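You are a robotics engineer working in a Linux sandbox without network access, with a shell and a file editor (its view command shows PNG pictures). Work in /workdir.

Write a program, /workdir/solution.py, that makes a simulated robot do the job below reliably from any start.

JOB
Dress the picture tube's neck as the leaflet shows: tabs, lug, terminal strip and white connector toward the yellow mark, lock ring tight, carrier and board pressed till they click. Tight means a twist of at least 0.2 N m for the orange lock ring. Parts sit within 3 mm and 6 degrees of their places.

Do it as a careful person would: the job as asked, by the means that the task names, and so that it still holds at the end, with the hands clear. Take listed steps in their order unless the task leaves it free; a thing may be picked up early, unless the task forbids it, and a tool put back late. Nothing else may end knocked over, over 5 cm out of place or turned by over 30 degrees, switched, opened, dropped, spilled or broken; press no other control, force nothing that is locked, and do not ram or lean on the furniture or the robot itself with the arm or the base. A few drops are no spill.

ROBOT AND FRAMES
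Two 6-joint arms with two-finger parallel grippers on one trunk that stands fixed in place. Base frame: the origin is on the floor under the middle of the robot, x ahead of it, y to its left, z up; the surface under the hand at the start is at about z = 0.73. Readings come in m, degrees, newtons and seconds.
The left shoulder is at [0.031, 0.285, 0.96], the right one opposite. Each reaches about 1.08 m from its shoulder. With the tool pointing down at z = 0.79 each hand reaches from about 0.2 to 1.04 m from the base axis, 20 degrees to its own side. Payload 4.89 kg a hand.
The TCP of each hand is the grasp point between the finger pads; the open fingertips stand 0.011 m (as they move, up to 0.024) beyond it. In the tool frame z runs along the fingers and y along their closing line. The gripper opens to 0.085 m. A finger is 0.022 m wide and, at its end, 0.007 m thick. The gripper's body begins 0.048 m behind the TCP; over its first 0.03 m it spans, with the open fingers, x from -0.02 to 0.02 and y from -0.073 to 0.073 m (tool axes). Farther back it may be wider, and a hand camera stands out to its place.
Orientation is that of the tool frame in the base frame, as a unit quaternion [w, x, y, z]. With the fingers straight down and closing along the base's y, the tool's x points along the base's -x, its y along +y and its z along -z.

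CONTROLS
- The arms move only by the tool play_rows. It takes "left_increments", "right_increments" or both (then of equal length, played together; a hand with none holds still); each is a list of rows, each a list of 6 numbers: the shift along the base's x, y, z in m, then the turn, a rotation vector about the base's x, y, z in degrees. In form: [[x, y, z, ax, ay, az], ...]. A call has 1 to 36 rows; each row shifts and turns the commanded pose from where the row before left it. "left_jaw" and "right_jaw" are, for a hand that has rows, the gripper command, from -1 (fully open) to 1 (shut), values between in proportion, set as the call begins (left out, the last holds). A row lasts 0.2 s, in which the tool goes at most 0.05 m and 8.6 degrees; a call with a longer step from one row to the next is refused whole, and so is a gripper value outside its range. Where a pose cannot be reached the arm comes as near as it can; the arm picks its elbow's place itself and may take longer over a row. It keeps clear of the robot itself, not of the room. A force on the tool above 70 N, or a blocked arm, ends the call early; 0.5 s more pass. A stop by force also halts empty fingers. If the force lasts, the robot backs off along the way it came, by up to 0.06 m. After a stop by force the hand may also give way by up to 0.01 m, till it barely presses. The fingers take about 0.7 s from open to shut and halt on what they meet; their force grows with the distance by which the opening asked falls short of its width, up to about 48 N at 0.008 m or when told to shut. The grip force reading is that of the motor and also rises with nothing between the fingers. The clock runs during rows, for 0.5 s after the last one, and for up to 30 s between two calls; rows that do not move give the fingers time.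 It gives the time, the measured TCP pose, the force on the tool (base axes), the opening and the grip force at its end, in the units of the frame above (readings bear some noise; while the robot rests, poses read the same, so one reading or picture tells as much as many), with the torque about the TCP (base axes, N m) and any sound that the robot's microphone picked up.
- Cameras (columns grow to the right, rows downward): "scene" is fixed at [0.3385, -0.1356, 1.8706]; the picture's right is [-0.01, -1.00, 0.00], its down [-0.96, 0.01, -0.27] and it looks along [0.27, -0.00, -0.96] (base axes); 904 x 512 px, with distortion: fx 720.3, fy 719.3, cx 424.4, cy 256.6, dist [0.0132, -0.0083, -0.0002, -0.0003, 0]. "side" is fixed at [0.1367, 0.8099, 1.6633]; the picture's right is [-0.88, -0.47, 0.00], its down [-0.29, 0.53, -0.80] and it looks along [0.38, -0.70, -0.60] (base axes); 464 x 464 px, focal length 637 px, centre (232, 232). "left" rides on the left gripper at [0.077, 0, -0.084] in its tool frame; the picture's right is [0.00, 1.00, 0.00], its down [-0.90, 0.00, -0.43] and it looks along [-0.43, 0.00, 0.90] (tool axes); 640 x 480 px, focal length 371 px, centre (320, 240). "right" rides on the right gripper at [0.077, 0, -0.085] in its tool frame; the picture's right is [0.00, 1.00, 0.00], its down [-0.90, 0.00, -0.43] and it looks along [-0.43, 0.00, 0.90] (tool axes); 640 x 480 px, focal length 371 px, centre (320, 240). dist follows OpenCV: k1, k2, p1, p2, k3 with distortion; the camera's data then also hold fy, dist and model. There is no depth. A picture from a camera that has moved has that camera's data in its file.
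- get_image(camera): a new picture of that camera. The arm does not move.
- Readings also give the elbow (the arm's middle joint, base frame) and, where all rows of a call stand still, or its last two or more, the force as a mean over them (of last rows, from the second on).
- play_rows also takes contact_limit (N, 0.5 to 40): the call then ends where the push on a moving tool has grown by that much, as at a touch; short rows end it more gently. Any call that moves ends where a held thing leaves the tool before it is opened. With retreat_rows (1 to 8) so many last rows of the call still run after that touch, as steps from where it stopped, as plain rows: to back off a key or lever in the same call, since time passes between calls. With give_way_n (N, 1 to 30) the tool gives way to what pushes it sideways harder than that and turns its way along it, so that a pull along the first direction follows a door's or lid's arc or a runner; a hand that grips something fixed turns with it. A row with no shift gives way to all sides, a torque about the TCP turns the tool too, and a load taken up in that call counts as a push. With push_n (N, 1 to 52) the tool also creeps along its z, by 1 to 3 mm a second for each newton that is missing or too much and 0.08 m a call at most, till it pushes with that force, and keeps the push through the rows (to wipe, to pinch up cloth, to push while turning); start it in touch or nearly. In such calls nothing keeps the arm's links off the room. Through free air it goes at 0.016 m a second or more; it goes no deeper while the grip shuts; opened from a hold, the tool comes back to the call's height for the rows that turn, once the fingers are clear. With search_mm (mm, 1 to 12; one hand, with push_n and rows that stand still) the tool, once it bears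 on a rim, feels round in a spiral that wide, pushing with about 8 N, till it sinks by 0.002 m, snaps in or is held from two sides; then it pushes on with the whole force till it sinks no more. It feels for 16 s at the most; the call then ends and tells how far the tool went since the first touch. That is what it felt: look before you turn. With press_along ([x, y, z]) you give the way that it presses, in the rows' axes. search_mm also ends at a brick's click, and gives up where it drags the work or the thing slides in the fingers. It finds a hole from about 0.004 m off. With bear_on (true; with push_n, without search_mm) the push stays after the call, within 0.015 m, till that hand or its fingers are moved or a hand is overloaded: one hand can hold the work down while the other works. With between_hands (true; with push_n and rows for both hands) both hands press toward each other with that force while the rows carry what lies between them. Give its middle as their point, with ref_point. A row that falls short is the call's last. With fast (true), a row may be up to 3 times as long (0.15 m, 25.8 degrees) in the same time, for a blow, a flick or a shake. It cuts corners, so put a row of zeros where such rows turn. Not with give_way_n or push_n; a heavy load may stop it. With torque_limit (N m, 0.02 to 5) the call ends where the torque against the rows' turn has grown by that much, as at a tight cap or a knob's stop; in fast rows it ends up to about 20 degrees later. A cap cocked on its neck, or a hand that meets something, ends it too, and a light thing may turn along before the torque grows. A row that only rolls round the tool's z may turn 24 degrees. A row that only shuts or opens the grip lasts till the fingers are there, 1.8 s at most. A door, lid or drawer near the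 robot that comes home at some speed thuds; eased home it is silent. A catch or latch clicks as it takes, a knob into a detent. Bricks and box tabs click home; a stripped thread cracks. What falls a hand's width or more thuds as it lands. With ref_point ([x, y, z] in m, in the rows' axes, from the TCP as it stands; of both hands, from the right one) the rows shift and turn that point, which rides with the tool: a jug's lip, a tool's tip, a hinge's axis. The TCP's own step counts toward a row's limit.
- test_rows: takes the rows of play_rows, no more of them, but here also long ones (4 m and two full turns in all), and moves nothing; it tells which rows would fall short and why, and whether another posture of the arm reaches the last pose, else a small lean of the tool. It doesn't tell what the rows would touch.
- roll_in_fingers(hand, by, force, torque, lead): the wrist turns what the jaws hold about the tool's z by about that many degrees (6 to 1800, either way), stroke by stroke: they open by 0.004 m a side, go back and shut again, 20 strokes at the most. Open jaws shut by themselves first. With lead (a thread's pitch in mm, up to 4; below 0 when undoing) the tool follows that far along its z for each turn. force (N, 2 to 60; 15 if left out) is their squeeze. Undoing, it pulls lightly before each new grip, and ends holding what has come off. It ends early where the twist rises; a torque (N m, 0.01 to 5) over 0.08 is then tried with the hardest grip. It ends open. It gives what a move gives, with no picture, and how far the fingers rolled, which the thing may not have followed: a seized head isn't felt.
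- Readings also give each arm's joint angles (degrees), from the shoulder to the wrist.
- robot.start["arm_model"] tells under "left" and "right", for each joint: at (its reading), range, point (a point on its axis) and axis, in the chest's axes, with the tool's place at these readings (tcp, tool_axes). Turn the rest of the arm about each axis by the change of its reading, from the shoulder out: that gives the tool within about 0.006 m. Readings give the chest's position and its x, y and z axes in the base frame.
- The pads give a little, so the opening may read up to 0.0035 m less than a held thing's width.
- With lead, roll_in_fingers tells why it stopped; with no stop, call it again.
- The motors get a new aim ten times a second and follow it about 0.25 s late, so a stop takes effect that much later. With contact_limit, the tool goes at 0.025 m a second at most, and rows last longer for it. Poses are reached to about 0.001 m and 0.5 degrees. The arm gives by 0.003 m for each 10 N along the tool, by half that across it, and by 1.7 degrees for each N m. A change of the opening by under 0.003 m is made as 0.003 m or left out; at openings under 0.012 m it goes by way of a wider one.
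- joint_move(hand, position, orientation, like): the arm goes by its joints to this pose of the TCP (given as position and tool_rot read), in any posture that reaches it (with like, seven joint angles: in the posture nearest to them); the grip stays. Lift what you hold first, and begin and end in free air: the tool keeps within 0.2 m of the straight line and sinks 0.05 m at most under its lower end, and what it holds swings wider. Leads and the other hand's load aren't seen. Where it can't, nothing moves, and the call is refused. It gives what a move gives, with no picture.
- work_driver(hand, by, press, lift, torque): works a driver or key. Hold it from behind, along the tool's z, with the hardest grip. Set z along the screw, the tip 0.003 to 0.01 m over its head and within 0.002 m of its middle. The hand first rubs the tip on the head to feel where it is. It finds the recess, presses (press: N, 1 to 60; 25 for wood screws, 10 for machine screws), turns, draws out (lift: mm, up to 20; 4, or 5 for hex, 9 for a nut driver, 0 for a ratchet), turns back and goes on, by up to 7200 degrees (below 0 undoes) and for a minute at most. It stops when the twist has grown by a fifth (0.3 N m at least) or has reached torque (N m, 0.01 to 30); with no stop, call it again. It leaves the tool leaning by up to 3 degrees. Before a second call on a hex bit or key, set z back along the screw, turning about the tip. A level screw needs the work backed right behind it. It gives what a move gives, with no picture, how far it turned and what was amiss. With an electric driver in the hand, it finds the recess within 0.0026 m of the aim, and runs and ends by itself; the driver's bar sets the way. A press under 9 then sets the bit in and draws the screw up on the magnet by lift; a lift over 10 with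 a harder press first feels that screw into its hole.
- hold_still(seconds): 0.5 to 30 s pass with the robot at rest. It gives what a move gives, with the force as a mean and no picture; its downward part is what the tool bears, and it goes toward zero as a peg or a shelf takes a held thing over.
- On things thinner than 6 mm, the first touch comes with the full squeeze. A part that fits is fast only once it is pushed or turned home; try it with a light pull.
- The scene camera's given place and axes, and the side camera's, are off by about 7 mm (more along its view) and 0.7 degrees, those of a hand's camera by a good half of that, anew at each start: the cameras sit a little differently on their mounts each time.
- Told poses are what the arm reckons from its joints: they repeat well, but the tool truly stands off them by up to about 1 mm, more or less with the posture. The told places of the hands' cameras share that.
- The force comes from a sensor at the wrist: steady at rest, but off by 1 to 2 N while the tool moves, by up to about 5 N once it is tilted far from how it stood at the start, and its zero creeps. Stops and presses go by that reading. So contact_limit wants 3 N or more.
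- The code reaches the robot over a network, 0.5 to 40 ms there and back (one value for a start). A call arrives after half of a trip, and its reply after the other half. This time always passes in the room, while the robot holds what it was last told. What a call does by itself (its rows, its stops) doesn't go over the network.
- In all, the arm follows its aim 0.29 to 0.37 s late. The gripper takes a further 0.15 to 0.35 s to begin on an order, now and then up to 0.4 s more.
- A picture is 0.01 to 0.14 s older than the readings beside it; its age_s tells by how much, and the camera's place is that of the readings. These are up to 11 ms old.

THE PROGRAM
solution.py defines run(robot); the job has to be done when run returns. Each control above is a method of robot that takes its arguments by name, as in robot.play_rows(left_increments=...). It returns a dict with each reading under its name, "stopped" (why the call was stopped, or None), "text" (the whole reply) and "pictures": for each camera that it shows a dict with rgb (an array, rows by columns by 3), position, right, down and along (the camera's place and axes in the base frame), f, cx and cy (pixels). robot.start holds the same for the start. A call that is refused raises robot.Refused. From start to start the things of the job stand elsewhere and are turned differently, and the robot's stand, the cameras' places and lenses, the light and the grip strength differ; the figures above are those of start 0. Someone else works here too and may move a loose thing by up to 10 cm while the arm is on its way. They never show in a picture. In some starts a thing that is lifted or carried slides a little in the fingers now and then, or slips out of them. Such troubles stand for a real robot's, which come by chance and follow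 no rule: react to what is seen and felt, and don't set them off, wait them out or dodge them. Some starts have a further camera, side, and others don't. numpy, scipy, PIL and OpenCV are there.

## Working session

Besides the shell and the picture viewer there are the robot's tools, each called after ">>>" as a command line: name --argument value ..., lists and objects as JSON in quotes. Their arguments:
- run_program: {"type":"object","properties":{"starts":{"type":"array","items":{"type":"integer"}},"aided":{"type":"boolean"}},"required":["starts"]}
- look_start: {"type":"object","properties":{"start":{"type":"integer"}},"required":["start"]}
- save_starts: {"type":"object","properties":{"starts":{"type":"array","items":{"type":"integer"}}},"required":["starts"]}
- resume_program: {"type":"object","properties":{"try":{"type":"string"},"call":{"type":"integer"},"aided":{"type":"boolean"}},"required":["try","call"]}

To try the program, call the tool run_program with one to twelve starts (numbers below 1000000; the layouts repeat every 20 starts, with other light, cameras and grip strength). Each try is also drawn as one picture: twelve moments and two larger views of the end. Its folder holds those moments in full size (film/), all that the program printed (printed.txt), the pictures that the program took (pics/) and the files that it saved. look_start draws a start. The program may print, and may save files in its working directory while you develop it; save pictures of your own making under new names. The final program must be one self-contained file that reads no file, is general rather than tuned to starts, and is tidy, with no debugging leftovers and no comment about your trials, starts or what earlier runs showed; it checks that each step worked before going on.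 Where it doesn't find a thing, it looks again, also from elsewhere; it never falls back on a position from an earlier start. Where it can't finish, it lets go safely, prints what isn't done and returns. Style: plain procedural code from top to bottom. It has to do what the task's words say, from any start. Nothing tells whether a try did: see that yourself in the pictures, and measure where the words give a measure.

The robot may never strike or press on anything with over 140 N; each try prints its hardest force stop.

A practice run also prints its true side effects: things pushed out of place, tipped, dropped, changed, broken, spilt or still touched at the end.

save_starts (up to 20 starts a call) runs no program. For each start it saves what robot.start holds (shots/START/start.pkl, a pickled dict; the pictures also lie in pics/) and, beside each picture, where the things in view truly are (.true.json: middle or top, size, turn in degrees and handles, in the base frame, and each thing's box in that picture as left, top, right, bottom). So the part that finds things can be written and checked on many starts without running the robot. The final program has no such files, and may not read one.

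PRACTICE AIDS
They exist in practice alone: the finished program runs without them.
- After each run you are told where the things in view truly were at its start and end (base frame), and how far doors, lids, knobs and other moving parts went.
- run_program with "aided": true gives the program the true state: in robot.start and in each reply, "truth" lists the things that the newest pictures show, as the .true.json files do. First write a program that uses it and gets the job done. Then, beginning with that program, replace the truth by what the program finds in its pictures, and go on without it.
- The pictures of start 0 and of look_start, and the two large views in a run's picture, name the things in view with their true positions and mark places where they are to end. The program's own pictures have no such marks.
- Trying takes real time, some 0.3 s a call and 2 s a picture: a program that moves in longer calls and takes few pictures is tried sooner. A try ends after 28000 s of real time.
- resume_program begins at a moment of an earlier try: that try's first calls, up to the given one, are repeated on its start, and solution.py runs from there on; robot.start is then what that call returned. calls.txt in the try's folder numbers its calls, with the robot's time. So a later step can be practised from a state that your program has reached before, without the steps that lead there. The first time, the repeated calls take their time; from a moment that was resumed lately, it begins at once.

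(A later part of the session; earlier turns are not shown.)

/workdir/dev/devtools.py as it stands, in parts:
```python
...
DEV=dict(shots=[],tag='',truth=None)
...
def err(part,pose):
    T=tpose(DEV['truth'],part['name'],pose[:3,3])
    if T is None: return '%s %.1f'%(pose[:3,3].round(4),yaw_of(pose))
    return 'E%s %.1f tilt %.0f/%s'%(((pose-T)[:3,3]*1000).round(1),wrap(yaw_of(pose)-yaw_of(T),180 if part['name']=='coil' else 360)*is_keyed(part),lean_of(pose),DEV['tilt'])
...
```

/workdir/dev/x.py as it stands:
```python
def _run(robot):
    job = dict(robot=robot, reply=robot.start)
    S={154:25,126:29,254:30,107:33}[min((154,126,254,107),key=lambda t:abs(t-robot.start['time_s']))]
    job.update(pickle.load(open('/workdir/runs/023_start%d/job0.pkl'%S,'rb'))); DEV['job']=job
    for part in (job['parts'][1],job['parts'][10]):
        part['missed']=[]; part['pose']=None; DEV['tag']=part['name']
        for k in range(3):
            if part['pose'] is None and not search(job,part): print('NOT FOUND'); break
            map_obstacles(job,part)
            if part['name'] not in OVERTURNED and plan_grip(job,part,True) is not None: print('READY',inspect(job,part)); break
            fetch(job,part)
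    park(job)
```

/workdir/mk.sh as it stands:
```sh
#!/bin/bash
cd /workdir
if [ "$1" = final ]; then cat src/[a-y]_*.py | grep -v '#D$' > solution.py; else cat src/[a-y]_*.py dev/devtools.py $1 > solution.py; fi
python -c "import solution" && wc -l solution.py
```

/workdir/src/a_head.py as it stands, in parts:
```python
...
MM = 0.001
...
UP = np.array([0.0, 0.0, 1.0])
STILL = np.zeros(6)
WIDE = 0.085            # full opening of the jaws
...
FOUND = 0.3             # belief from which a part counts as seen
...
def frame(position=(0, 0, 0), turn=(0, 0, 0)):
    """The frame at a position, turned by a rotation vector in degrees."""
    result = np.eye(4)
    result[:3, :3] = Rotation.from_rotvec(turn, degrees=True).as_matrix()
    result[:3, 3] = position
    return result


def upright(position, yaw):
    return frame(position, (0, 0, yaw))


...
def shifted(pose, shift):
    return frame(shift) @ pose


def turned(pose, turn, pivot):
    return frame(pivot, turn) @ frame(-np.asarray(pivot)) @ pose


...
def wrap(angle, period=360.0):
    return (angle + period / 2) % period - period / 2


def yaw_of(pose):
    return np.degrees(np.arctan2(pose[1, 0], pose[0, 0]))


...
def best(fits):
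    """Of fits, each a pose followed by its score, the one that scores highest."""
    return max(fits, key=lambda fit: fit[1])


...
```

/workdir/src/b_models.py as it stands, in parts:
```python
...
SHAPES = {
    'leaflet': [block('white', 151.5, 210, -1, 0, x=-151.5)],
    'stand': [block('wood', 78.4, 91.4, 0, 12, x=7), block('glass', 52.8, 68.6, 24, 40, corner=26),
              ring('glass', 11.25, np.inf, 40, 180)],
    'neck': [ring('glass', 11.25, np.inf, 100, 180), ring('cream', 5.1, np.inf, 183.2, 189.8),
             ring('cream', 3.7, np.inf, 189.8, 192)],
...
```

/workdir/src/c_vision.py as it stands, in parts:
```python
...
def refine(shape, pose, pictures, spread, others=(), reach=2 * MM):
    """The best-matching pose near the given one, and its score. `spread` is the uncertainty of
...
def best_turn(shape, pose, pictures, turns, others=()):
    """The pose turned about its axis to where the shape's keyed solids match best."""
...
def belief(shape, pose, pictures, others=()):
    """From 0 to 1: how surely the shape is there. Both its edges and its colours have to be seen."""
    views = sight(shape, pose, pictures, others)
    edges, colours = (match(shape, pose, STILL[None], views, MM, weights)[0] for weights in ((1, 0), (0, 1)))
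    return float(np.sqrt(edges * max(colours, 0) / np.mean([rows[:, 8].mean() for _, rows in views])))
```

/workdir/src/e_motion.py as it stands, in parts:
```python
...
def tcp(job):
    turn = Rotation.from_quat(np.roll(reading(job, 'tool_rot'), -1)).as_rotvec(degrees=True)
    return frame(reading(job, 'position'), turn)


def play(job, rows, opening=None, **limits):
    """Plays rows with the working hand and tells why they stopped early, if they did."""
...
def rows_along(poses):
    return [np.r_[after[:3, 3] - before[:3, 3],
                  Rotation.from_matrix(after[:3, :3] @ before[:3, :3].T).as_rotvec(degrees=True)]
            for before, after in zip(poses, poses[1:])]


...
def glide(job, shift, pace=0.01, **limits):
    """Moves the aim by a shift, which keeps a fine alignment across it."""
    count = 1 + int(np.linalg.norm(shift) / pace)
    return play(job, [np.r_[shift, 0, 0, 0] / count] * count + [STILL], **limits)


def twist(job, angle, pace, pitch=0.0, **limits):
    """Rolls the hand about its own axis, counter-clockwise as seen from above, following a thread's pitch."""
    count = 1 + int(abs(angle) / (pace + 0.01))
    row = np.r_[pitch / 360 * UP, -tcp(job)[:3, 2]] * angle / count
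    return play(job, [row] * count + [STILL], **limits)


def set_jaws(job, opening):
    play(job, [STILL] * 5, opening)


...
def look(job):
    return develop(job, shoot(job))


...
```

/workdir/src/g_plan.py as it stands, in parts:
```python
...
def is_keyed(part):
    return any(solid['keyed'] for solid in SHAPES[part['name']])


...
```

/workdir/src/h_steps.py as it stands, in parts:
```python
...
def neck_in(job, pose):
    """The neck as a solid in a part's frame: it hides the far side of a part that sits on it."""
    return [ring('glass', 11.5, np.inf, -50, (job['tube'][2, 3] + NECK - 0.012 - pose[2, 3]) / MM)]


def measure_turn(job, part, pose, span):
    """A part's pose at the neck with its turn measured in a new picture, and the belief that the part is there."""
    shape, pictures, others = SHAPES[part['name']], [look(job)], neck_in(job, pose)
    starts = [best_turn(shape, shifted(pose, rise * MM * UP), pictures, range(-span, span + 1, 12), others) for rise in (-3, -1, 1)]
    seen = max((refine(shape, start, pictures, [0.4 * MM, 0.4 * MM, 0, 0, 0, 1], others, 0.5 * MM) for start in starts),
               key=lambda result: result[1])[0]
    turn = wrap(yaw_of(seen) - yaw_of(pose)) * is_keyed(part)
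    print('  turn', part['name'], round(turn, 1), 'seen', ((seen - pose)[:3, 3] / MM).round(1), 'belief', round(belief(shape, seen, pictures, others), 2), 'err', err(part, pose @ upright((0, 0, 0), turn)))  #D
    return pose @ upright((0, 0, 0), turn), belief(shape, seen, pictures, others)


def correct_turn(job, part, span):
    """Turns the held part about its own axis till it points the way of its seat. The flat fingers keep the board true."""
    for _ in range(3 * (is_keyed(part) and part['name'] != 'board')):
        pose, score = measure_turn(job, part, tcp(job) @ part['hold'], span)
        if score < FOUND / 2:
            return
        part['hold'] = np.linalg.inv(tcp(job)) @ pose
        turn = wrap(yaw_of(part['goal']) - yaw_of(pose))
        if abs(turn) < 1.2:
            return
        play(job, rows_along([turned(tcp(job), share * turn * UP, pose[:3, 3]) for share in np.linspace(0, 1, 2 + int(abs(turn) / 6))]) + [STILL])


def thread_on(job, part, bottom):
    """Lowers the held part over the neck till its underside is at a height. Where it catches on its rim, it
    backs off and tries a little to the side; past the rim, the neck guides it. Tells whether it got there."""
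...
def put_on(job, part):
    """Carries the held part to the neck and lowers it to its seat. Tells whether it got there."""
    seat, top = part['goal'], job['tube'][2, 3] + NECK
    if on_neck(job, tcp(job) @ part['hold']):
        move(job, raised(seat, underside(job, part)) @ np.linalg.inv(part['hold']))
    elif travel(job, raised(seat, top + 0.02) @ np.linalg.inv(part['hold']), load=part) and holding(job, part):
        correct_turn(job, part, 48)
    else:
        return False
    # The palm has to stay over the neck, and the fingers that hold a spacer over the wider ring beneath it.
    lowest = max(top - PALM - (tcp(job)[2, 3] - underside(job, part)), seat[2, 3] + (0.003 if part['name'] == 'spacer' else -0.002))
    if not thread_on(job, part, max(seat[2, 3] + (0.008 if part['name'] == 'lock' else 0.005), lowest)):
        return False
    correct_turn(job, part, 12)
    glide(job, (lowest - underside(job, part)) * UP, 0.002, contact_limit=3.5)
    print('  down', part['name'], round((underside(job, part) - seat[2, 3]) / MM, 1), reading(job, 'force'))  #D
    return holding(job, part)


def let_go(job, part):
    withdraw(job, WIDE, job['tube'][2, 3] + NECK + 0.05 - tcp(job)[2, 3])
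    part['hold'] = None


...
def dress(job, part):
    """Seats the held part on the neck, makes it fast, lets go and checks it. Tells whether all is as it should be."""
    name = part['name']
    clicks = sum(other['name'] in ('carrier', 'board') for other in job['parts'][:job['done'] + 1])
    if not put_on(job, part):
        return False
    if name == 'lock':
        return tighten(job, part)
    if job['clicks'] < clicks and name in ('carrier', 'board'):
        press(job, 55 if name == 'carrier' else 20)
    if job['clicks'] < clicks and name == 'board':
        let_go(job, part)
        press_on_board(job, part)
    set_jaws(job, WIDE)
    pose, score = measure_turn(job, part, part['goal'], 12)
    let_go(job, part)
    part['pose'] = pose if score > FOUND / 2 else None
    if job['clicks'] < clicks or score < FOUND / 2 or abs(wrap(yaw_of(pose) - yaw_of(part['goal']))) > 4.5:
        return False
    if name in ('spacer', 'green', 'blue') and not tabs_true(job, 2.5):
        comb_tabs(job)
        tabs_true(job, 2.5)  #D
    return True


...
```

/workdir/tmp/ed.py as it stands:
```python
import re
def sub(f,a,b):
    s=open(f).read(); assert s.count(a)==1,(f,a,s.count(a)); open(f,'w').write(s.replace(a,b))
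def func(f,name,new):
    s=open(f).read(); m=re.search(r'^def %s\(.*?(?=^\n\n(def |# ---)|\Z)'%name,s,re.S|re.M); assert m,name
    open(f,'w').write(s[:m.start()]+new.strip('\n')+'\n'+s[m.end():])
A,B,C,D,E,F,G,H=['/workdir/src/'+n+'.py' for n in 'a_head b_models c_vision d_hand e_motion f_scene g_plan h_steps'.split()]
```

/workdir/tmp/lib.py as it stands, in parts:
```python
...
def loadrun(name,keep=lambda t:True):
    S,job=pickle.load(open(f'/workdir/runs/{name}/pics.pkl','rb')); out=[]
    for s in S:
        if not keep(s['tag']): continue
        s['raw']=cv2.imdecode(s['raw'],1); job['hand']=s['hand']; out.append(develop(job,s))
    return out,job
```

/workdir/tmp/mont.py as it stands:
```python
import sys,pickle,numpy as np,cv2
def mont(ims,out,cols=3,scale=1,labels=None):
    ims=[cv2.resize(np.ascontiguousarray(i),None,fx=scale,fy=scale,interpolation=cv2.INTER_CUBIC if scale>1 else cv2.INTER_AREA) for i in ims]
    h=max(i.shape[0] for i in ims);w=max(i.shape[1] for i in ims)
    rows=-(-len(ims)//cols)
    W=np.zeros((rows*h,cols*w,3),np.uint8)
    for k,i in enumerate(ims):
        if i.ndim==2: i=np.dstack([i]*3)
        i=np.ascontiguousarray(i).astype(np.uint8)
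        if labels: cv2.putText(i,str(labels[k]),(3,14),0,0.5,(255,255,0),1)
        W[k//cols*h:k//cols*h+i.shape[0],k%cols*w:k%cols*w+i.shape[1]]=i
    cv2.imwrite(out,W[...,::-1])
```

```bash
cd /workdir && cat > tmp/e40.py <<'EOF'
exec(open('tmp/ed.py').read())
func(H,'measure_turn','''
def compare(job, part, pose, span, depth=3):
    """Compares a part at the neck with its expected pose in a new picture, searching so many degrees to either
    side and mm downward. Returns how far it is turned, how much lower it is, and the belief that it is there."""
    shape, pictures, others = SHAPES[part['name']], [look(job)], neck_in(job, pose)
    starts = [best_turn(shape, shifted(pose, -drop * MM * UP), pictures, range(-span, span + 1, 12), others)
              for drop in range(-1, depth + 1, 2)]
    seen = best(refine(shape, start, pictures, [0.4 * MM, 0.4 * MM, 0, 0, 0, 1], others, 0.5 * MM) for start in starts)[0]
    turn = wrap(yaw_of(seen) - yaw_of(pose)) * is_keyed(part)
    print('  turn', part['name'], round(turn, 1), 'seen', ((seen - pose)[:3, 3] / MM).round(1), 'belief', round(belief(shape, seen, pictures, others), 2), 'err', err(part, pose @ upright((0, 0, 0), turn)))  #D
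    return turn, pose[2, 3] - seen[2, 3], belief(shape, seen, pictures, others)


def note_slide(job, part):
    """Looks whether the held part has slid down in the fingers, and allows for it."""
    _, drop, score = compare(job, part, tcp(job) @ part['hold'], 48, 11)
    if score > FOUND and drop > 4 * MM:
        part['hold'] = part['hold'] @ frame(-drop * UP)
        print('  SLID', drop)  #D
''')
func(H,'correct_turn','''
def correct_turn(job, part, span):
    """Turns the held part about its own axis till it points the way of its seat. The flat fingers keep the board true."""
    for _ in range(3 * (is_keyed(part) and part['name'] != 'board')):
        turn, _, score = compare(job, part, tcp(job) @ part['hold'], span)
        if score < FOUND / 2:
            return
        part['hold'] = part['hold'] @ upright((0, 0, 0), turn)
        pose = tcp(job) @ part['hold']
        miss = wrap(yaw_of(part['goal']) - yaw_of(pose))
        if abs(miss) < 1.2:
            return
        angles = np.linspace(0, miss, 2 + int(abs(miss) / 6))
        play(job, rows_along([turned(tcp(job), angle * UP, pose[:3, 3]) for angle in angles]) + [STILL])
''')
sub(H,"        correct_turn(job, part, 48)\n","        note_slide(job, part)\n        correct_turn(job, part, 48)\n")
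sub(H,"""    pose, score = measure_turn(job, part, part['goal'], 12)
    let_go(job, part)
    part['pose'] = pose if score > FOUND / 2 else None
    if job['clicks'] < clicks or score < FOUND / 2 or abs(wrap(yaw_of(pose) - yaw_of(part['goal']))) > 4.5:
""","""    turn, _, score = compare(job, part, part['goal'], 12)
    let_go(job, part)
    part['pose'] = part['goal'] @ upright((0, 0, 0), turn) if score > FOUND / 2 else None
    if job['clicks'] < clicks or score < FOUND / 2 or abs(turn) > 4.5:
""")
EOF
python tmp/e40.py && ./mk.sh dev/x.py
```

```text
1563 solution.py
```

>>> resume_program --try "023_start29" --call 83 --aided true

```text
start 29: the program ran to its end; ended at 320 s after 111 calls; force stops 0; side effects: none; picture: runs/032_start29/film.png
truly, at the start (base frame, m): black degaussing coil middle [0.854, -0.431, 0.742], turned -153.0 degrees; copper deflection yoke middle [0.76, 0.005, 0.752], turned -20.0 degrees; steel clamp band middle [0.596, 0.029, 0.756], turned -130.0 degrees; red magnet ring middle [0.677, -0.322, 0.754], turned -40.0 degrees; white spacer ring middle [0.599, 0.103, 0.754], turned -90.0 degrees; green magnet ring middle [0.675, 0.024, 0.754], turned -65.0 degrees; white spacer ring middle [0.681, -0.393, 0.754], turned -90.0 degrees; blue magnet ring middle [0.594, -0.313, 0.754], turned -125.0 degrees; black ring carrier middle [0.681, 0.103, 0.771], turned 90.0 degrees; orange lock ring middle [0.599, -0.393, 0.757], turned 90.0 degrees; green neck board middle [0.565, -0.045, 0.74], turned -69.0 degrees
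truly, at the end (base frame, m): black degaussing coil middle [0.854, -0.431, 0.742], turned -153.0 degrees; copper deflection yoke middle [0.774, -0.021, 0.754], turned -176.0 degrees; steel clamp band middle [0.596, 0.029, 0.756], turned -130.0 degrees; red magnet ring middle [0.677, -0.322, 0.754], turned -40.0 degrees; white spacer ring middle [0.599, 0.103, 0.754], turned -90.0 degrees; green magnet ring middle [0.675, 0.024, 0.754], turned -65.0 degrees; white spacer ring middle [0.681, -0.393, 0.754], turned -90.0 degrees; blue magnet ring middle [0.594, -0.313, 0.754], turned -125.0 degrees; black ring carrier middle [0.681, 0.103, 0.771], turned 90.0 degrees; orange lock ring middle [0.599, -0.393, 0.757], turned 90.0 degrees; green neck board middle [0.549, -0.05, 0.74], turned -90.0 degrees; folded teal t-shirt middle [0.534, 0.383, 0.759], turned -89.0 degrees; folded teal t-shirt middle [0.541, 0.386, 0.739], turned -91.0 degrees
  loose [('overturned yoke', 0.31)]
  inspect overturned yoke left E[ 13.9 -11.   36.9] -0.0 tilt 51/130 [0.34, 0.53] [(0.817, -55), (0.818, 0)]
  inspect overturned yoke left E[ 14.1 -11.3  36.4] -0.0 tilt 50/130 [0.35, 0.5] [(0.819, -55), (0.819, 0)]
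  inspect overturned yoke left E[ 13.6 -11.2  37.4] -0.0 tilt 50/130 [0.34, 0.49] [(0.819, -55), (0.817, 0)]
  loose [('overturned yoke', 0.35)]
  inspect board right E[ 1.  -0.4  0. ] 0.6 tilt 0/0 [0.72, 0.67] [(0.801, 27), (0.8, 137)]
  plan cost 7.97 0.036000000000000004 [ 0.019 -0.     0.039]
  take board yaw 138 lean 0 off [-0.3  0.5 -0. ] 
  inspect board right E[ 0.2 -0.3  0.5] -0.2 tilt 1/0 [0.71, 0.69] [(0.802, -55), (0.802, 0)]
READY True
real 192 cpu 64
.
```

View /workdir/runs/032_start29/film.png

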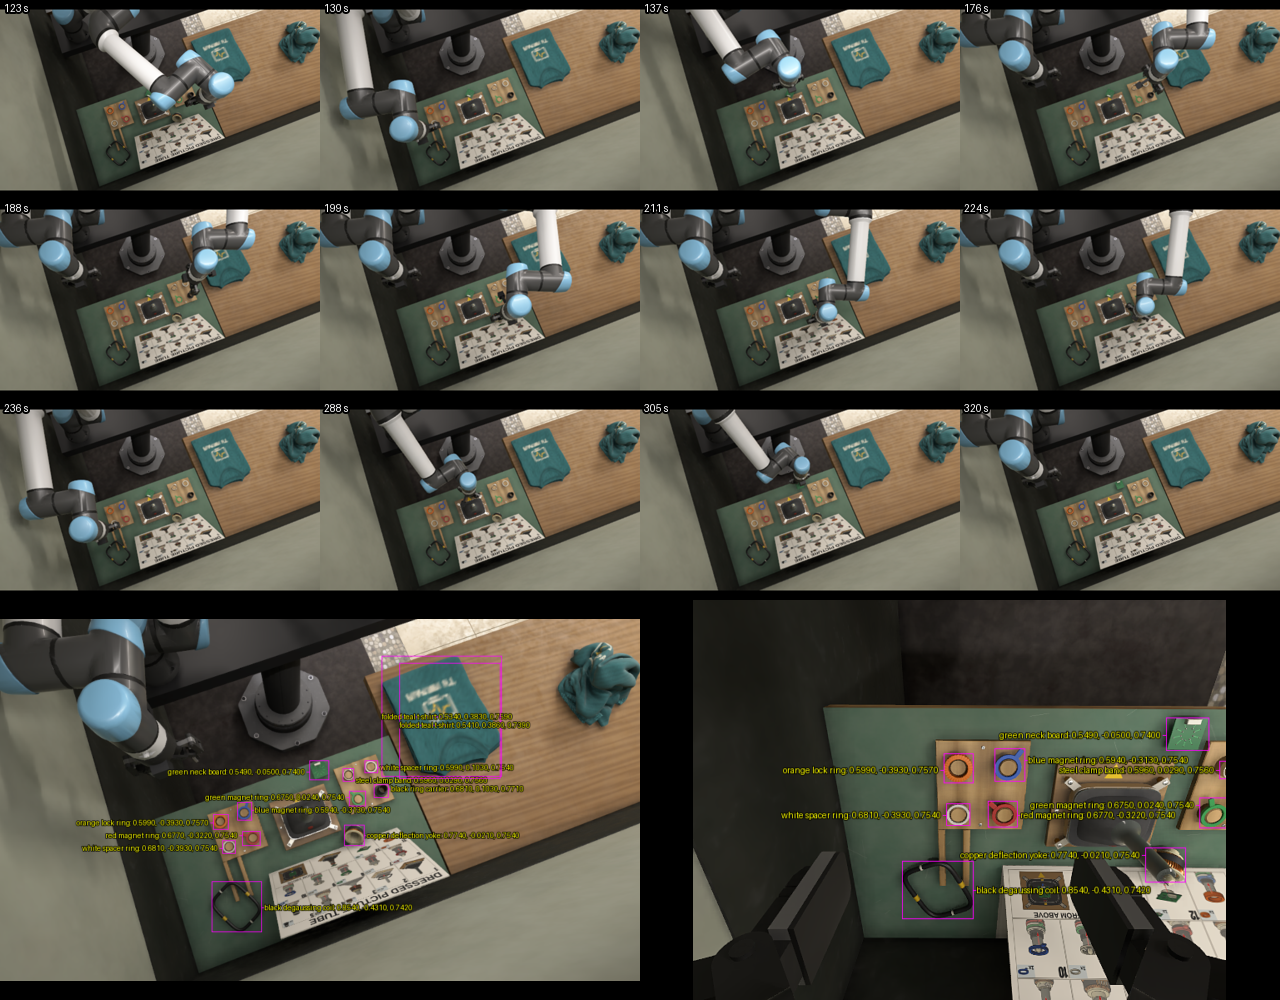

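```bash
cd /workdir && cp dev/x.py dev/over.py && cat > dev/x.py <<'EOF'
_ns=note_slide
def note_slide(job,part):
    if not part.get('tested') and job['done'] in (1,3,5,6,9,10):
        part['tested']=1
        if job['done'] in (1,6): twist(job,20,8)
        glide(job,-.012*UP); set_jaws(job,WIDE); print('TEST DROP',DEV['n']); return
    _ns(job,part)
_put=put_on
def put_on(job,part):
    r=_put(job,part)
    if r and not part.get('tested') and job['done'] in (2,4):
        part['tested']=1; twist(job,-13,4); print('TEST TURN',DEV['n'])
    return r
EOF
./mk.sh dev/x.py
```

```text
1564 solution.py
```

>>> run_program --starts '[3,7,11,16]' --aided true

```text
start 3: the program ran to its end; ended at 309 s after 160 calls; force stops 0; side effects: none; picture: runs/033_start3/film.png
truly, at the start (base frame, m): black degaussing coil middle [0.825, -0.44, 0.742], turned 162.0 degrees; copper deflection yoke middle [0.76, 0.005, 0.752], turned -20.0 degrees; steel clamp band middle [0.596, 0.03, 0.756], turned -130.0 degrees; red magnet ring middle [0.677, -0.322, 0.754], turned -40.0 degrees; white spacer ring middle [0.599, 0.103, 0.754], turned -90.0 degrees; green magnet ring middle [0.675, 0.024, 0.754], turned -65.0 degrees; white spacer ring middle [0.681, -0.393, 0.754], turned -90.0 degrees; blue magnet ring middle [0.594, -0.313, 0.754], turned -125.0 degrees; black ring carrier middle [0.681, 0.103, 0.771], turned 90.0 degrees; orange lock ring middle [0.599, -0.393, 0.757], turned 90.0 degrees; green neck board middle [0.585, -0.031, 0.74], turned 146.0 degrees; folded teal t-shirt middle [0.533, 0.383, 0.759], turned -89.0 degrees
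truly, at the end (base frame, m): black degaussing coil middle [0.681, -0.145, 0.777], turned 88.0 degrees; copper deflection yoke middle [0.681, -0.142, 0.912], turned -60.0 degrees; steel clamp band middle [0.596, 0.03, 0.756], turned -130.0 degrees; red magnet ring middle [0.677, -0.322, 0.754], turned -40.0 degrees; white spacer ring middle [0.599, 0.103, 0.754], turned -90.0 degrees; green magnet ring middle [0.675, 0.024, 0.754], turned -65.0 degrees; white spacer ring middle [0.681, -0.393, 0.754], turned -90.0 degrees; blue magnet ring middle [0.594, -0.313, 0.754], turned -125.0 degrees; black ring carrier middle [0.681, 0.103, 0.771], turned 90.0 degrees; orange lock ring middle [0.599, -0.393, 0.757], turned 90.0 degrees; green neck board middle [0.585, -0.031, 0.74], turned 146.0 degrees; folded teal t-shirt middle [0.533, 0.383, 0.759], turned -89.0 degrees; folded teal t-shirt middle [0.541, 0.386, 0.739], turned -91.0 degrees
  loose []
tube [ 0.68   -0.1443  0.73  ] [0.1 0.5 0.7] -179.9 leaflet [ 0.799 -0.099] [ 0.516 -0.594  0.994  0.204] 0.5 0.5
STEP 0 coil call 30 t 38 cpu 27
  inspect coil right E[0.1 0.7 0.4] 0.1 tilt 6/6 [0.52, 0.56] [(0.888, 4), (0.888, 60)]
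  plan cost 4.21 0.022 [0.036 0.062 0.023]
  take coil yaw 42 lean 1 off [-0.4 -0.5 -0.2] 
  coil down 0.0052 [2.  2.5 0.1]
  coil lies [-1.9  1.8  1.2] -3.3 0.9 belief 0.46 E[ 0.2 -0.5  1.2] -0.2 tilt 1/0
  coil lies [0.4 2.  0.9] -2.4 0.5 belief 0.45 E[ 0.4 -0.3  0.9] -0.3 tilt 0/0
  coil lies [ 0.9 -0.2  0.2] -2.1 0.2 belief 0.48 E[-0.   0.5  0.2] 0.0 tilt 0/0
STEP 1 yoke call 97 t 172 cpu 41
  inspect yoke right E[0.1 0.5 0.5] -0.1 tilt 0/0 [0.56, 0.46] [(0.825, -10), (0.825, 70)]
  plan cost 0.23 0.042499999999999996 [ 0.   -0.    0.06]
  take yoke yaw 70 lean 0 off [-0.1 -0.3 -0.2] 
TEST DROP 120
  turn yoke -17.4 seen [-0.4  1.5 -3. ] belief 0.09 err E[ 0.1 -1.3 39.7] -27.2 tilt 0/24
  loose [('yoke', None)]
  on tube yoke 0.24 E[-3.9 -3.   8.9] -83.8 tilt 0/24
  loose [('yoke', None)]
  inspect overturned yoke right E[  18.1  -24.5 -126.2] 0.0 tilt 21/23 [0.07, 0.0] [(0.858, -55), (0.858, -40)]
Not fitted as the leaflet shows: yoke, band, carrier, red, spacer, green, spacer, blue, lock, board
real 372 cpu 101
.

start 7: the program ran to its end; ended at 671 s after 398 calls; force stops 0; side effects: none; picture: runs/033_start7/film.png
truly, at the start (base frame, m): black degaussing coil middle [0.793, -0.589, 0.735], turned -156.0 degrees; copper deflection yoke middle [0.71, -0.095, 0.752], turned -20.0 degrees; steel clamp band middle [0.546, -0.071, 0.756], turned -130.0 degrees; red magnet ring middle [0.627, -0.422, 0.754], turned -40.0 degrees; white spacer ring middle [0.549, 0.003, 0.754], turned -90.0 degrees; green magnet ring middle [0.625, -0.076, 0.754], turned -65.0 degrees; white spacer ring middle [0.631, -0.493, 0.754], turned -90.0 degrees; blue magnet ring middle [0.544, -0.413, 0.754], turned -125.0 degrees; black ring carrier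 middle [0.631, 0.003, 0.771], turned 90.0 degrees; orange lock ring middle [0.549, -0.493, 0.757], turned 90.0 degrees; green neck board middle [0.783, 0.06, 0.74], turned -175.0 degrees; folded teal t-shirt middle [0.484, 0.283, 0.759], turned -89.0 degrees; folded teal t-shirt middle [0.491, 0.286, 0.739], turned -91.0 degrees
truly, at the end (base frame, m): black degaussing coil middle [0.63, -0.246, 0.777], turned -88.0 degrees; copper deflection yoke middle [0.63, -0.245, 0.833], turned -89.0 degrees; steel clamp band middle [0.627, -0.245, 0.849], turned -100.0 degrees; red magnet ring middle [0.627, -0.422, 0.754], turned -40.0 degrees; white spacer ring middle [0.549, 0.003, 0.754], turned -90.0 degrees; green magnet ring middle [0.625, -0.076, 0.754], turned -65.0 degrees; white spacer ring middle [0.631, -0.493, 0.754], turned -90.0 degrees; blue magnet ring middle [0.544, -0.413, 0.754], turned -125.0 degrees; black ring carrier middle [0.631, 0.003, 0.771], turned 90.0 degrees; orange lock ring middle [0.549, -0.493, 0.757], turned 90.0 degrees; green neck board middle [0.783, 0.06, 0.74], turned -175.0 degrees; folded teal t-shirt middle [0.484, 0.283, 0.759], turned -89.0 degrees; folded teal t-shirt middle [0.491, 0.286, 0.739], turned -91.0 degrees
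pect yoke right E[ 0.3 -0.3 -0.4] -0.3 tilt 0/0 [0.56, 0.45] [(0.824, -10), (0.824, 70)]
  plan cost 0.23 0.042499999999999996 [ 0.   -0.    0.06]
  take yoke yaw 70 lean 0 off [ 0.2  0.3 -0.6] 
TEST DROP 161
  turn yoke -7.1 seen [-1.5  0.5 -3. ] belief 0.0 err E[-0.000e+00  1.000e-01  1.192e+02] 6.6 tilt 0/0
  loose [('yoke', None)]
  on tube yoke 0.45 E[-0.1 -0.2 -0.5] -0.2 tilt 0/0
  take yoke yaw 6 lean 0 off [ 0.4  0.7 -0.6] 
  turn yoke -0.7 seen [ 0.  -0.2  1. ] belief 0.48 err E[-0.5 -0.3 -0.3] 0.3 tilt 0/0
  down yoke 1.6 [ 0.4 -0.1 -1.1]
  turn yoke -0.6 seen [-0.4  0.2  1. ] belief 0.55 err E[-0.  -0.2 -0.8] 0.4 tilt 0/0
STEP 2 band call 199 t 343 cpu 82
  inspect band right E[ 0.4  0.  -0.5] -0.1 tilt 0/0 [0.72, 0.74] [(0.81, 15), (0.81, -40)]
  plan cost 0.13 0.0485 [ 0.    -0.     0.025]
  take band yaw -40 lean 0 off [ 0.7  0.5 -0. ] 
  turn band 0.3 seen [-0.7 -0.2  1. ] belief 0.38 err E[ 0.5  0.3 -0.6] 0.3 tilt 0/0
  turn band 0.3 seen [-0.7 -0.2  1. ] belief 0.38 err E[ 0.5  0.3 -0.6] 0.3 tilt 0/0
  turn band 10.8 seen [ 1.9  0.2 -3. ] belief 0.42 err E[ 0.2 -0.3 -0.5] 0.8 tilt 1/1
  turn band 0.1 seen [ 1.9 -0.1 -3. ] belief 0.43 err E[ 0.  -0.5 -0.5] 1.0 tilt 1/1
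  down band 6.3 [0.  0.  0.2]
TEST TURN 238
  turn band -9.6 seen [0.1 0.3 1. ] belief 0.44 err E[ 0.4  0.5 -0.8] 1.4 tilt 0/0
  take band yaw -10 lean 0 off [0.2 0.1 0.6] 
  gripped 0.022 [-0.6 -0.8  7. ] 44
  loose [('band', None)]
  on tube band 0.32 E[-0.3 -2.   4. ] 0.6 tilt 0/0
  take band yaw -10 lean 0 off [-0.3  0.6 -0.4] 
  gripped 0.0223 [-0.6 -1.7  6.4] 53
  loose [('band', None)]
  on tube band 0.32 E[ 0.1 -1.4  3. ] -0.3 tilt 0/0
  take band yaw -10 lean 0 off [ 0.1 -0.4 -0.1] 
  gripped 0.0223 [0.3 0.2 7.7] 62
  loose [('band', None)]
  on tube band 0.33 E[ 0.1 -1.3  4.1] 0.6 tilt 0/0
  take band yaw -9 lean 0 off [0.4 0.1 0.3] 
  gripped 0.022 [-0.4 -1.2  6.8] 71
  loose [('band', None)]
  on tube band 0.24 E[-1.9  3.6 11.6] -31.3 tilt 0/0
  inspect band right E[-208.2  245.7 -112.8] 164.8 tilt 0/0 [0.0, 0.0] [(0.796, -55), (0.796, 0)]
  inspect band right E[   0.9  281.4 -100.8] 138.5 tilt 0/0 [0.01, 0.0] [(0.792, -55), (0.792, 40)]
  loose [('band', None)]
  inspect band right E[ -8.9  54.1 -83.9] -148.9 tilt 0/0 [0.21, 0.13] [(0.816, -80), (0.836, 0)]
  inspect band right E[ 29.3 -53.1 -85.6] 33.5 tilt 0/0 [0.15, 0.17] [(0.874, 55), (0.874, 40)]
Not fitted as the leaflet shows: band, carrier, red, spacer, green, spacer, blue, lock, board
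real 684 cpu 149
.

start 11: the program ran to its end; ended at 443 s after 265 calls; force stops 0; side effects: none; picture: runs/033_start11/film.png
truly, at the start (base frame, m): black degaussing coil middle [0.806, -0.499, 0.741], turned 1.0 degrees; copper deflection yoke middle [0.5, -0.128, 0.752], turned -75.0 degrees; steel clamp band middle [0.546, -0.02, 0.756], turned -130.0 degrees; red magnet ring middle [0.627, -0.372, 0.754], turned -40.0 degrees; white spacer ring middle [0.549, 0.053, 0.754], turned -90.0 degrees; green magnet ring middle [0.625, -0.026, 0.754], turned -65.0 degrees; white spacer ring middle [0.631, -0.443, 0.754], turned -90.0 degrees; blue magnet ring middle [0.544, -0.363, 0.754], turned -125.0 degrees; black ring carrier middle [0.631, 0.053, 0.771], turned 90.0 degrees; orange lock ring middle [0.549, -0.443, 0.757], turned 90.0 degrees; green neck board middle [0.751, 0.09, 0.74], turned 122.0 degrees; folded teal t-shirt middle [0.483, 0.333, 0.759], turned -89.0 degrees; folded teal t-shirt middle [0.491, 0.336, 0.739], turned -91.0 degrees
truly, at the end (base frame, m): black degaussing coil middle [0.63, -0.194, 0.777], turned -90.0 degrees; copper deflection yoke middle [0.63, -0.195, 0.833], turned -78.0 degrees; steel clamp band middle [0.546, -0.02, 0.756], turned -130.0 degrees; red magnet ring middle [0.627, -0.372, 0.754], turned -40.0 degrees; white spacer ring middle [0.549, 0.053, 0.754], turned -90.0 degrees; green magnet ring middle [0.625, -0.026, 0.754], turned -65.0 degrees; white spacer ring middle [0.631, -0.443, 0.754], turned -90.0 degrees; blue magnet ring middle [0.544, -0.363, 0.754], turned -125.0 degrees; black ring carrier middle [0.631, 0.053, 0.771], turned 90.0 degrees; orange lock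 ring middle [0.549, -0.443, 0.757], turned 90.0 degrees; green neck board middle [0.751, 0.09, 0.74], turned 122.0 degrees; folded teal t-shirt middle [0.483, 0.333, 0.759], turned -89.0 degrees; folded teal t-shirt middle [0.491, 0.336, 0.739], turned -91.0 degrees
.7 seen [-0.5  0.7  1. ] belief 0.49 err E[-0.3 -0.4  2.8] -0.1 tilt 1/0
  turn yoke 11.7 seen [-0.4  0.9  1. ] belief 0.49 err E[-0.2 -0.3  2.8] -0.5 tilt 0/0
  down yoke 2.3 [-1.8 -1.1  0.5]
  turn yoke 12.5 seen [0.8 0.5 1. ] belief 0.57 err E[-0.6  0.1  0.6] 0.6 tilt 0/0
  take yoke yaw 13 lean 0 off [ 0.4 -0.1  0.3] 
  turn yoke 10.6 seen [-0.6  0.8 -1. ] belief 0.49 err E[ 0.1 -0.5  2.6] 0.3 tilt 0/0
  turn yoke 11.9 seen [-0.2  0.7  1. ] belief 0.5 err E[-0.6 -0.3  2.9] -0.1 tilt 0/0
  turn yoke 11.8 seen [0.1 0.4 1. ] belief 0.5 err E[-1.1 -0.1  3.1] -0.4 tilt 0/0
  down yoke 2.7 [-2.3 -1.   0.3]
  turn yoke 12.4 seen [0.5 0.3 1. ] belief 0.58 err E[-0.6  0.1  0.6] 0.5 tilt 0/0
  take yoke yaw 13 lean 0 off [-0.   0.3  0.3] 
  turn yoke 11.0 seen [ 0.4  0.5 -1. ] belief 0.48 err E[-1.  -0.8  2.5] -0.3 tilt 0/0
  turn yoke 12.5 seen [ 1.   0.4 -1. ] belief 0.48 err E[-1.7 -0.6  2.8] -0.4 tilt 0/0
  turn yoke 13.5 seen [ 0.8  0.  -1. ] belief 0.51 err E[-1.2 -0.2  3.1] -0.1 tilt 0/0
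  down yoke 2.6 [0.  1.5 0.1]
  turn yoke 13.0 seen [0.1 0.7 1. ] belief 0.58 err E[-0.6 -0.9  0.6] 0.1 tilt 0/0
  take yoke yaw 13 lean 0 off [-0.1  0.3 -0.2] 
  turn yoke 11.3 seen [ 0.1  0.1 -1. ] belief 0.48 err E[-0.7 -0.1  3.1] -0.2 tilt 0/0
  turn yoke 12.4 seen [ 0.9  0.2 -1. ] belief 0.48 err E[-1.3  0.1  3.2] -0.2 tilt 0/0
  turn yoke 12.9 seen [ 1.2 -0.3 -1. ] belief 0.5 err E[-1.8  0.6  3.4] -0.6 tilt 0/0
  down yoke 3.1 [-2.2 -0.9 -0.3]
  turn yoke 12.9 seen [0.3 0.3 1. ] belief 0.57 err E[-0.6  0.1  0.6] -0.0 tilt 0/0
  take yoke yaw 13 lean 0 off [-0.  -0.1 -0.7] 
  turn yoke 10.7 seen [ 0.8  0.4 -3. ] belief 0.48 err E[-1.3  0.   3.5] -0.2 tilt 0/0
  turn yoke 12.6 seen [ 0.7  0.  -3. ] belief 0.48 err E[-1.4  0.4  3.7] -0.2 tilt 0/0
  turn yoke 13.5 seen [ 1.1 -0.3 -3. ] belief 0.5 err E[-1.8  0.7  3.7] -0.1 tilt 1/0
  down yoke 3.2 [-0.9  1.9  1.7]
  turn yoke 13.0 seen [0.  0.5 1. ] belief 0.58 err E[-0.6  0.1  0.6] 0.1 tilt 0/0
  take yoke yaw 13 lean 0 off [-0.3  0.5  0.1] 
  turn yoke 10.1 seen [-0.7 -0.   1. ] belief 0.5 err E[0.  0.3 2.7] -0.2 tilt 0/0
  turn yoke 12.1 seen [ 0.7  0.2 -1. ] belief 0.46 err E[-0.9  0.4  2.9] 0.1 tilt 0/0
  turn yoke 11.6 seen [0.5 0.  1. ] belief 0.5 err E[-1.3  0.8  3.1] -0.6 tilt 0/0
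  down yoke 2.8 [-1.4  0.5  1.1]
  turn yoke 12.4 seen [0.5 0.6 1. ] belief 0.57 err E[-0.6  0.1  0.6] 0.6 tilt 0/0
Not fitted as the leaflet shows: yoke, band, carrier, red, spacer, green, spacer, blue, lock, board
real 459 cpu 91
.

start 16: the program ran to its end; ended at 386 s after 221 calls; force stops 0; side effects: none; picture: runs/033_start16/film.png
truly, at the start (base frame, m): black degaussing coil middle [0.84, -0.456, 0.741], turned 24.0 degrees; copper deflection yoke middle [0.76, 0.005, 0.752], turned -20.0 degrees; steel clamp band middle [0.596, 0.03, 0.756], turned -130.0 degrees; red magnet ring middle [0.677, -0.322, 0.754], turned -40.0 degrees; white spacer ring middle [0.599, 0.103, 0.754], turned -90.0 degrees; green magnet ring middle [0.675, 0.024, 0.754], turned -65.0 degrees; white spacer ring middle [0.681, -0.393, 0.754], turned -90.0 degrees; blue magnet ring middle [0.594, -0.313, 0.754], turned -125.0 degrees; black ring carrier middle [0.681, 0.103, 0.771], turned 90.0 degrees; orange lock ring middle [0.599, -0.393, 0.757], turned 90.0 degrees; green neck board middle [0.795, 0.168, 0.74], turned 52.0 degrees
truly, at the end (base frame, m): black degaussing coil middle [0.681, -0.144, 0.777], turned -90.0 degrees; copper deflection yoke middle [0.68, -0.145, 0.833], turned -89.0 degrees; steel clamp band middle [0.677, -0.144, 0.849], turned -104.0 degrees; red magnet ring middle [0.677, -0.322, 0.754], turned -40.0 degrees; white spacer ring middle [0.599, 0.103, 0.754], turned -90.0 degrees; green magnet ring middle [0.675, 0.024, 0.754], turned -65.0 degrees; white spacer ring middle [0.681, -0.393, 0.754], turned -90.0 degrees; blue magnet ring middle [0.594, -0.313, 0.754], turned -125.0 degrees; black ring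 carrier middle [0.681, 0.103, 0.771], turned 90.0 degrees; orange lock ring middle [0.599, -0.393, 0.757], turned 90.0 degrees; green neck board middle [0.795, 0.168, 0.74], turned 52.0 degrees; folded teal t-shirt middle [0.533, 0.383, 0.759], turned -89.0 degrees; folded teal t-shirt middle [0.541, 0.386, 0.739], turned -91.0 degrees
  loose []
tube [ 0.6802 -0.1455  0.7289] [0.2 0.3 0.3] 180.0 leaflet [ 0.798 -0.101] [ 0.516 -0.594  0.992  0.204] 0.49 0.49
STEP 0 coil call 30 t 40 cpu 25
  inspect coil right E[-0.5 -0.2 -0.4] -0.4 tilt 6/7 [0.49, 0.45] [(0.887, 4), (0.887, 84)]
  plan cost 4.59 0.022 [0.04  0.06  0.023]
  take coil yaw 84 lean 8 off [-0.1  0.4  0.3] 
  coil down 0.0052 [1.2 1.2 1.9]
  coil lies [0.8 0.9 0.5] 0.0 0.3 belief 0.46 E[ 0.1 -0.6 -0.6] -0.0 tilt 0/0
STEP 1 yoke call 71 t 121 cpu 36
  inspect yoke right E[ 0.4 -0.6 -0.5] -0.2 tilt 0/0 [0.56, 0.44] [(0.825, -10), (0.825, 69)]
  plan cost 0.23 0.042499999999999996 [ 0.   -0.    0.06]
  take yoke yaw 70 lean 0 off [ 0.   0.1 -0.4] 
   >> 92 ['heard: thud']
TEST DROP 92
  turn yoke -8.1 seen [-0.4  0.8 -1. ] belief 0.0 err E[  0.4  -0.9 117.7] -7.2 tilt 0/0
  loose [('yoke', None)]
  on tube yoke 0.42 E[ 0.  -0.4 -0.8] -0.6 tilt 0/0
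  take yoke yaw 18 lean 0 off [-0.4  0.1 -0.6] 
  turn yoke -0.2 seen [-0.1 -0.1 -1. ] belief 0.49 err E[ 0.2 -0.6  0.1] -0.1 tilt 0/1
  down yoke 1.2 [ 0.5  0.3 -0.9]
  turn yoke 0.5 seen [-0.9  0.4  1. ] belief 0.57 err E[ 0.2 -0.5 -1.1] 0.5 tilt 0/0
STEP 2 band call 130 t 238 cpu 74
  inspect band right E[ 0.3 -0.8 -0.4] 0.3 tilt 0/0 [0.73, 0.74] [(0.809, 15), (0.809, -40)]
  plan cost 0.13 0.0485 [ 0.    -0.     0.025]
  take band yaw -40 lean 0 off [-0.4  0.  -0.3] 
  turn band -0.9 seen [ 1.   0.3 -1. ] belief 0.38 err E[ 0.5 -0.2 -1.1] -0.9 tilt 0/0
  turn band 0.5 seen [-0.1  0.4  1. ] belief 0.4 err E[ 0.5 -0.2 -1.1] 0.5 tilt 0/0
  turn band -1.2 seen [ 2.3  0.3 -3. ] belief 0.39 err E[-0.2 -0.7 -0.5] -0.1 tilt 0/1
  down band 5.6 [0.2 0.4 0.7]
TEST TURN 169
  turn band -14.0 seen [0.6 0.9 1. ] belief 0.44 err E[-0.3 -0.6 -1.1] 0.0 tilt 0/0
  take band yaw -14 lean 0 off [-0.3  0.4  0.4] 
  gripped 0.0224 [ 0.2 -0.6  7.7] 37
  loose [('band', None)]
  on tube band 0.29 E[-1.4 -5.5 -7.3] -21.1 tilt 0/0
  loose [('band', None)]
  inspect band right E[ 27.8 -54.3 -84.3] 35.1 tilt 0/0 [0.17, 0.12] [(0.874, 55), (0.873, 40)]
Not fitted as the leaflet shows: band, carrier, red, spacer, green, spacer, blue, lock, board
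real 431 cpu 104
.
```

```bash
cd /workdir && grep -h -B3 -A3 'left the tool\|leaves the\|no longer' runs/0[12]*/printed.txt | cut -c1-150 | grep -v '^  *$' | head -50; cat > tmp/t41.py <<'EOF'
exec(open('/workdir/tmp/lib.py').read())
ims=[]
for r,n in (('033_start3','yoke'),('033_start7','band'),('033_start16','yoke')):
    P,job=loadrun(r,lambda t:t.startswith(n) and 'find_on_tube' in t)
    ims+=[p['raw'][100:400,170:470] for p in P[:2]]
mont(ims,'/workdir/tmp/m.png',3)
EOF
python tmp/t41.py
```

```text
end blue 0.9152 (array([ 0.681, -0.146,  0.882]), (-90.0, 0))
SLID lock over [-0.1  0.3  0.7 13.   0. ] t 276.0 284.1 [ 0.6805 -0.1441  0.962 ] 0.0424
end lock 0.9184 (array([ 0.68 , -0.145,  0.894]), (104.0, 0))
   >> ['stopped in row 3 (right hand): the held thing left the tool; the commanded pose is now the']
SLID board lifted [  2.2   0.3 232.5   0.    0. ] t 306.1 308.9 [0.5933 0.1657 0.9998] 0.0
SLID board over [ 83.6 306.2 205.5 -77.9   0. ] t 306.1 312.8 [ 0.6798 -0.145   0.9724] 0.0
LOST board (array([0.599, 0.167, 0.74 ]), -168.0, 0)
--
AX [ 0.68  -0.145]
   >> ['stopped in row 5 (right hand): the held thing left the tool; the commanded pose is now the']
SLID yoke lifted [ -2.7   6.3 207.    8.    0. ] t 41.1 44.2 [0.7592 0.0049 0.998 ] 0.0
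SLID yoke over [-73.6 157.1 204.4  77.7   0. ] t 41.1 47.9 [ 0.6799 -0.1453  0.9956] 0.0
LOST yoke (array([0.754, 0.011, 0.752]), -12.0, 0)
--
SLID blue over [-0.1 -0.2  0.4 -5.9  0. ] t 239.3 245.7 [ 0.679  -0.1461  0.958 ] 0.0415
end blue 0.9045 (array([ 0.681, -0.145,  0.883]), (-96.0, 0))
end lock 0.9172 (array([ 0.68 , -0.145,  0.895]), (90.0, 0))
   >> ['heard: thud', 'stopped in row 15 (right hand): the held thing left the tool; the commanded pose is now th']
SLID board over [-106.7   51.8  205.9   91.8    0. ] t 291.6 299.6 [ 0.6803 -0.1456  0.9675] 0.0
LOST board (array([ 0.648, -0.033,  0.74 ]), -8.0, 0)
--
  inspect board left E[0.4 0.5 0.8] -0.6 tilt 0/0 [0.6, 0.67] [(0.802, -39), (0.802, -99)]
  take board cost 5.81 yaw -119 lean 0 off [-0.  -0.2 -0.5] None
  gripped 0.048 [0.6 0.1 0.4]
   >> 413 ['heard: thud', 'stopped in row 6 (left hand): the held thing left the tool; the commanded pose is now the measured o']
  spot board [0.881 0.162 0.732] 0.43
  spot board [0.882 0.163 0.731] 0.43
  spot board [0.881 0.162 0.731] 0.44
--
  inspect yoke right E[ 0.5 -0.2 -0.1] -0.4 tilt 0/0 [0.54, 0.46] [(0.824, -10), (0.824, 69)]
  plan cost 0.23 0.042499999999999996 [ 0.   -0.    0.06]
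  take yoke yaw 70 lean 0 off [ 0.1 -0.2 -0.4] 
   >> 98 ['stopped in row 4 (right hand): the held thing left the tool; the commanded pose is now the measured ']
  loose []
  inspect yoke right E[ 0.4 -0.2  0.1] -0.1 tilt 0/0 [0.51, 0.43] [(0.824, 7), (0.826, 117)]
  plan cost 0.39 0.042499999999999996 [ 0.   -0.    0.06]
--
  inspect board right E[-0.2  0.6 -1.1] 0.3 tilt 0/0 [0.69, 0.7] [(0.8, -45), (0.8, 10)]
  plan cost 0.03 0.064 [ 0.    -0.     0.024]
  take board yaw 10 lean 0 off [-0.   0.2 -0.5] 
   >> 519 ['heard: thud', 'stopped in row 7 (right hand): the held thing left the tool; the commanded pose is now the measured ']
  loose []
  inspect board right E[-0.1  0.3 -2. ] 0.1 tilt 0/0 [0.73, 0.61] [(0.797, 11), (0.797, 91)]
  plan cost 0.3 0.064 [ 0.    -0.     0.024]
```

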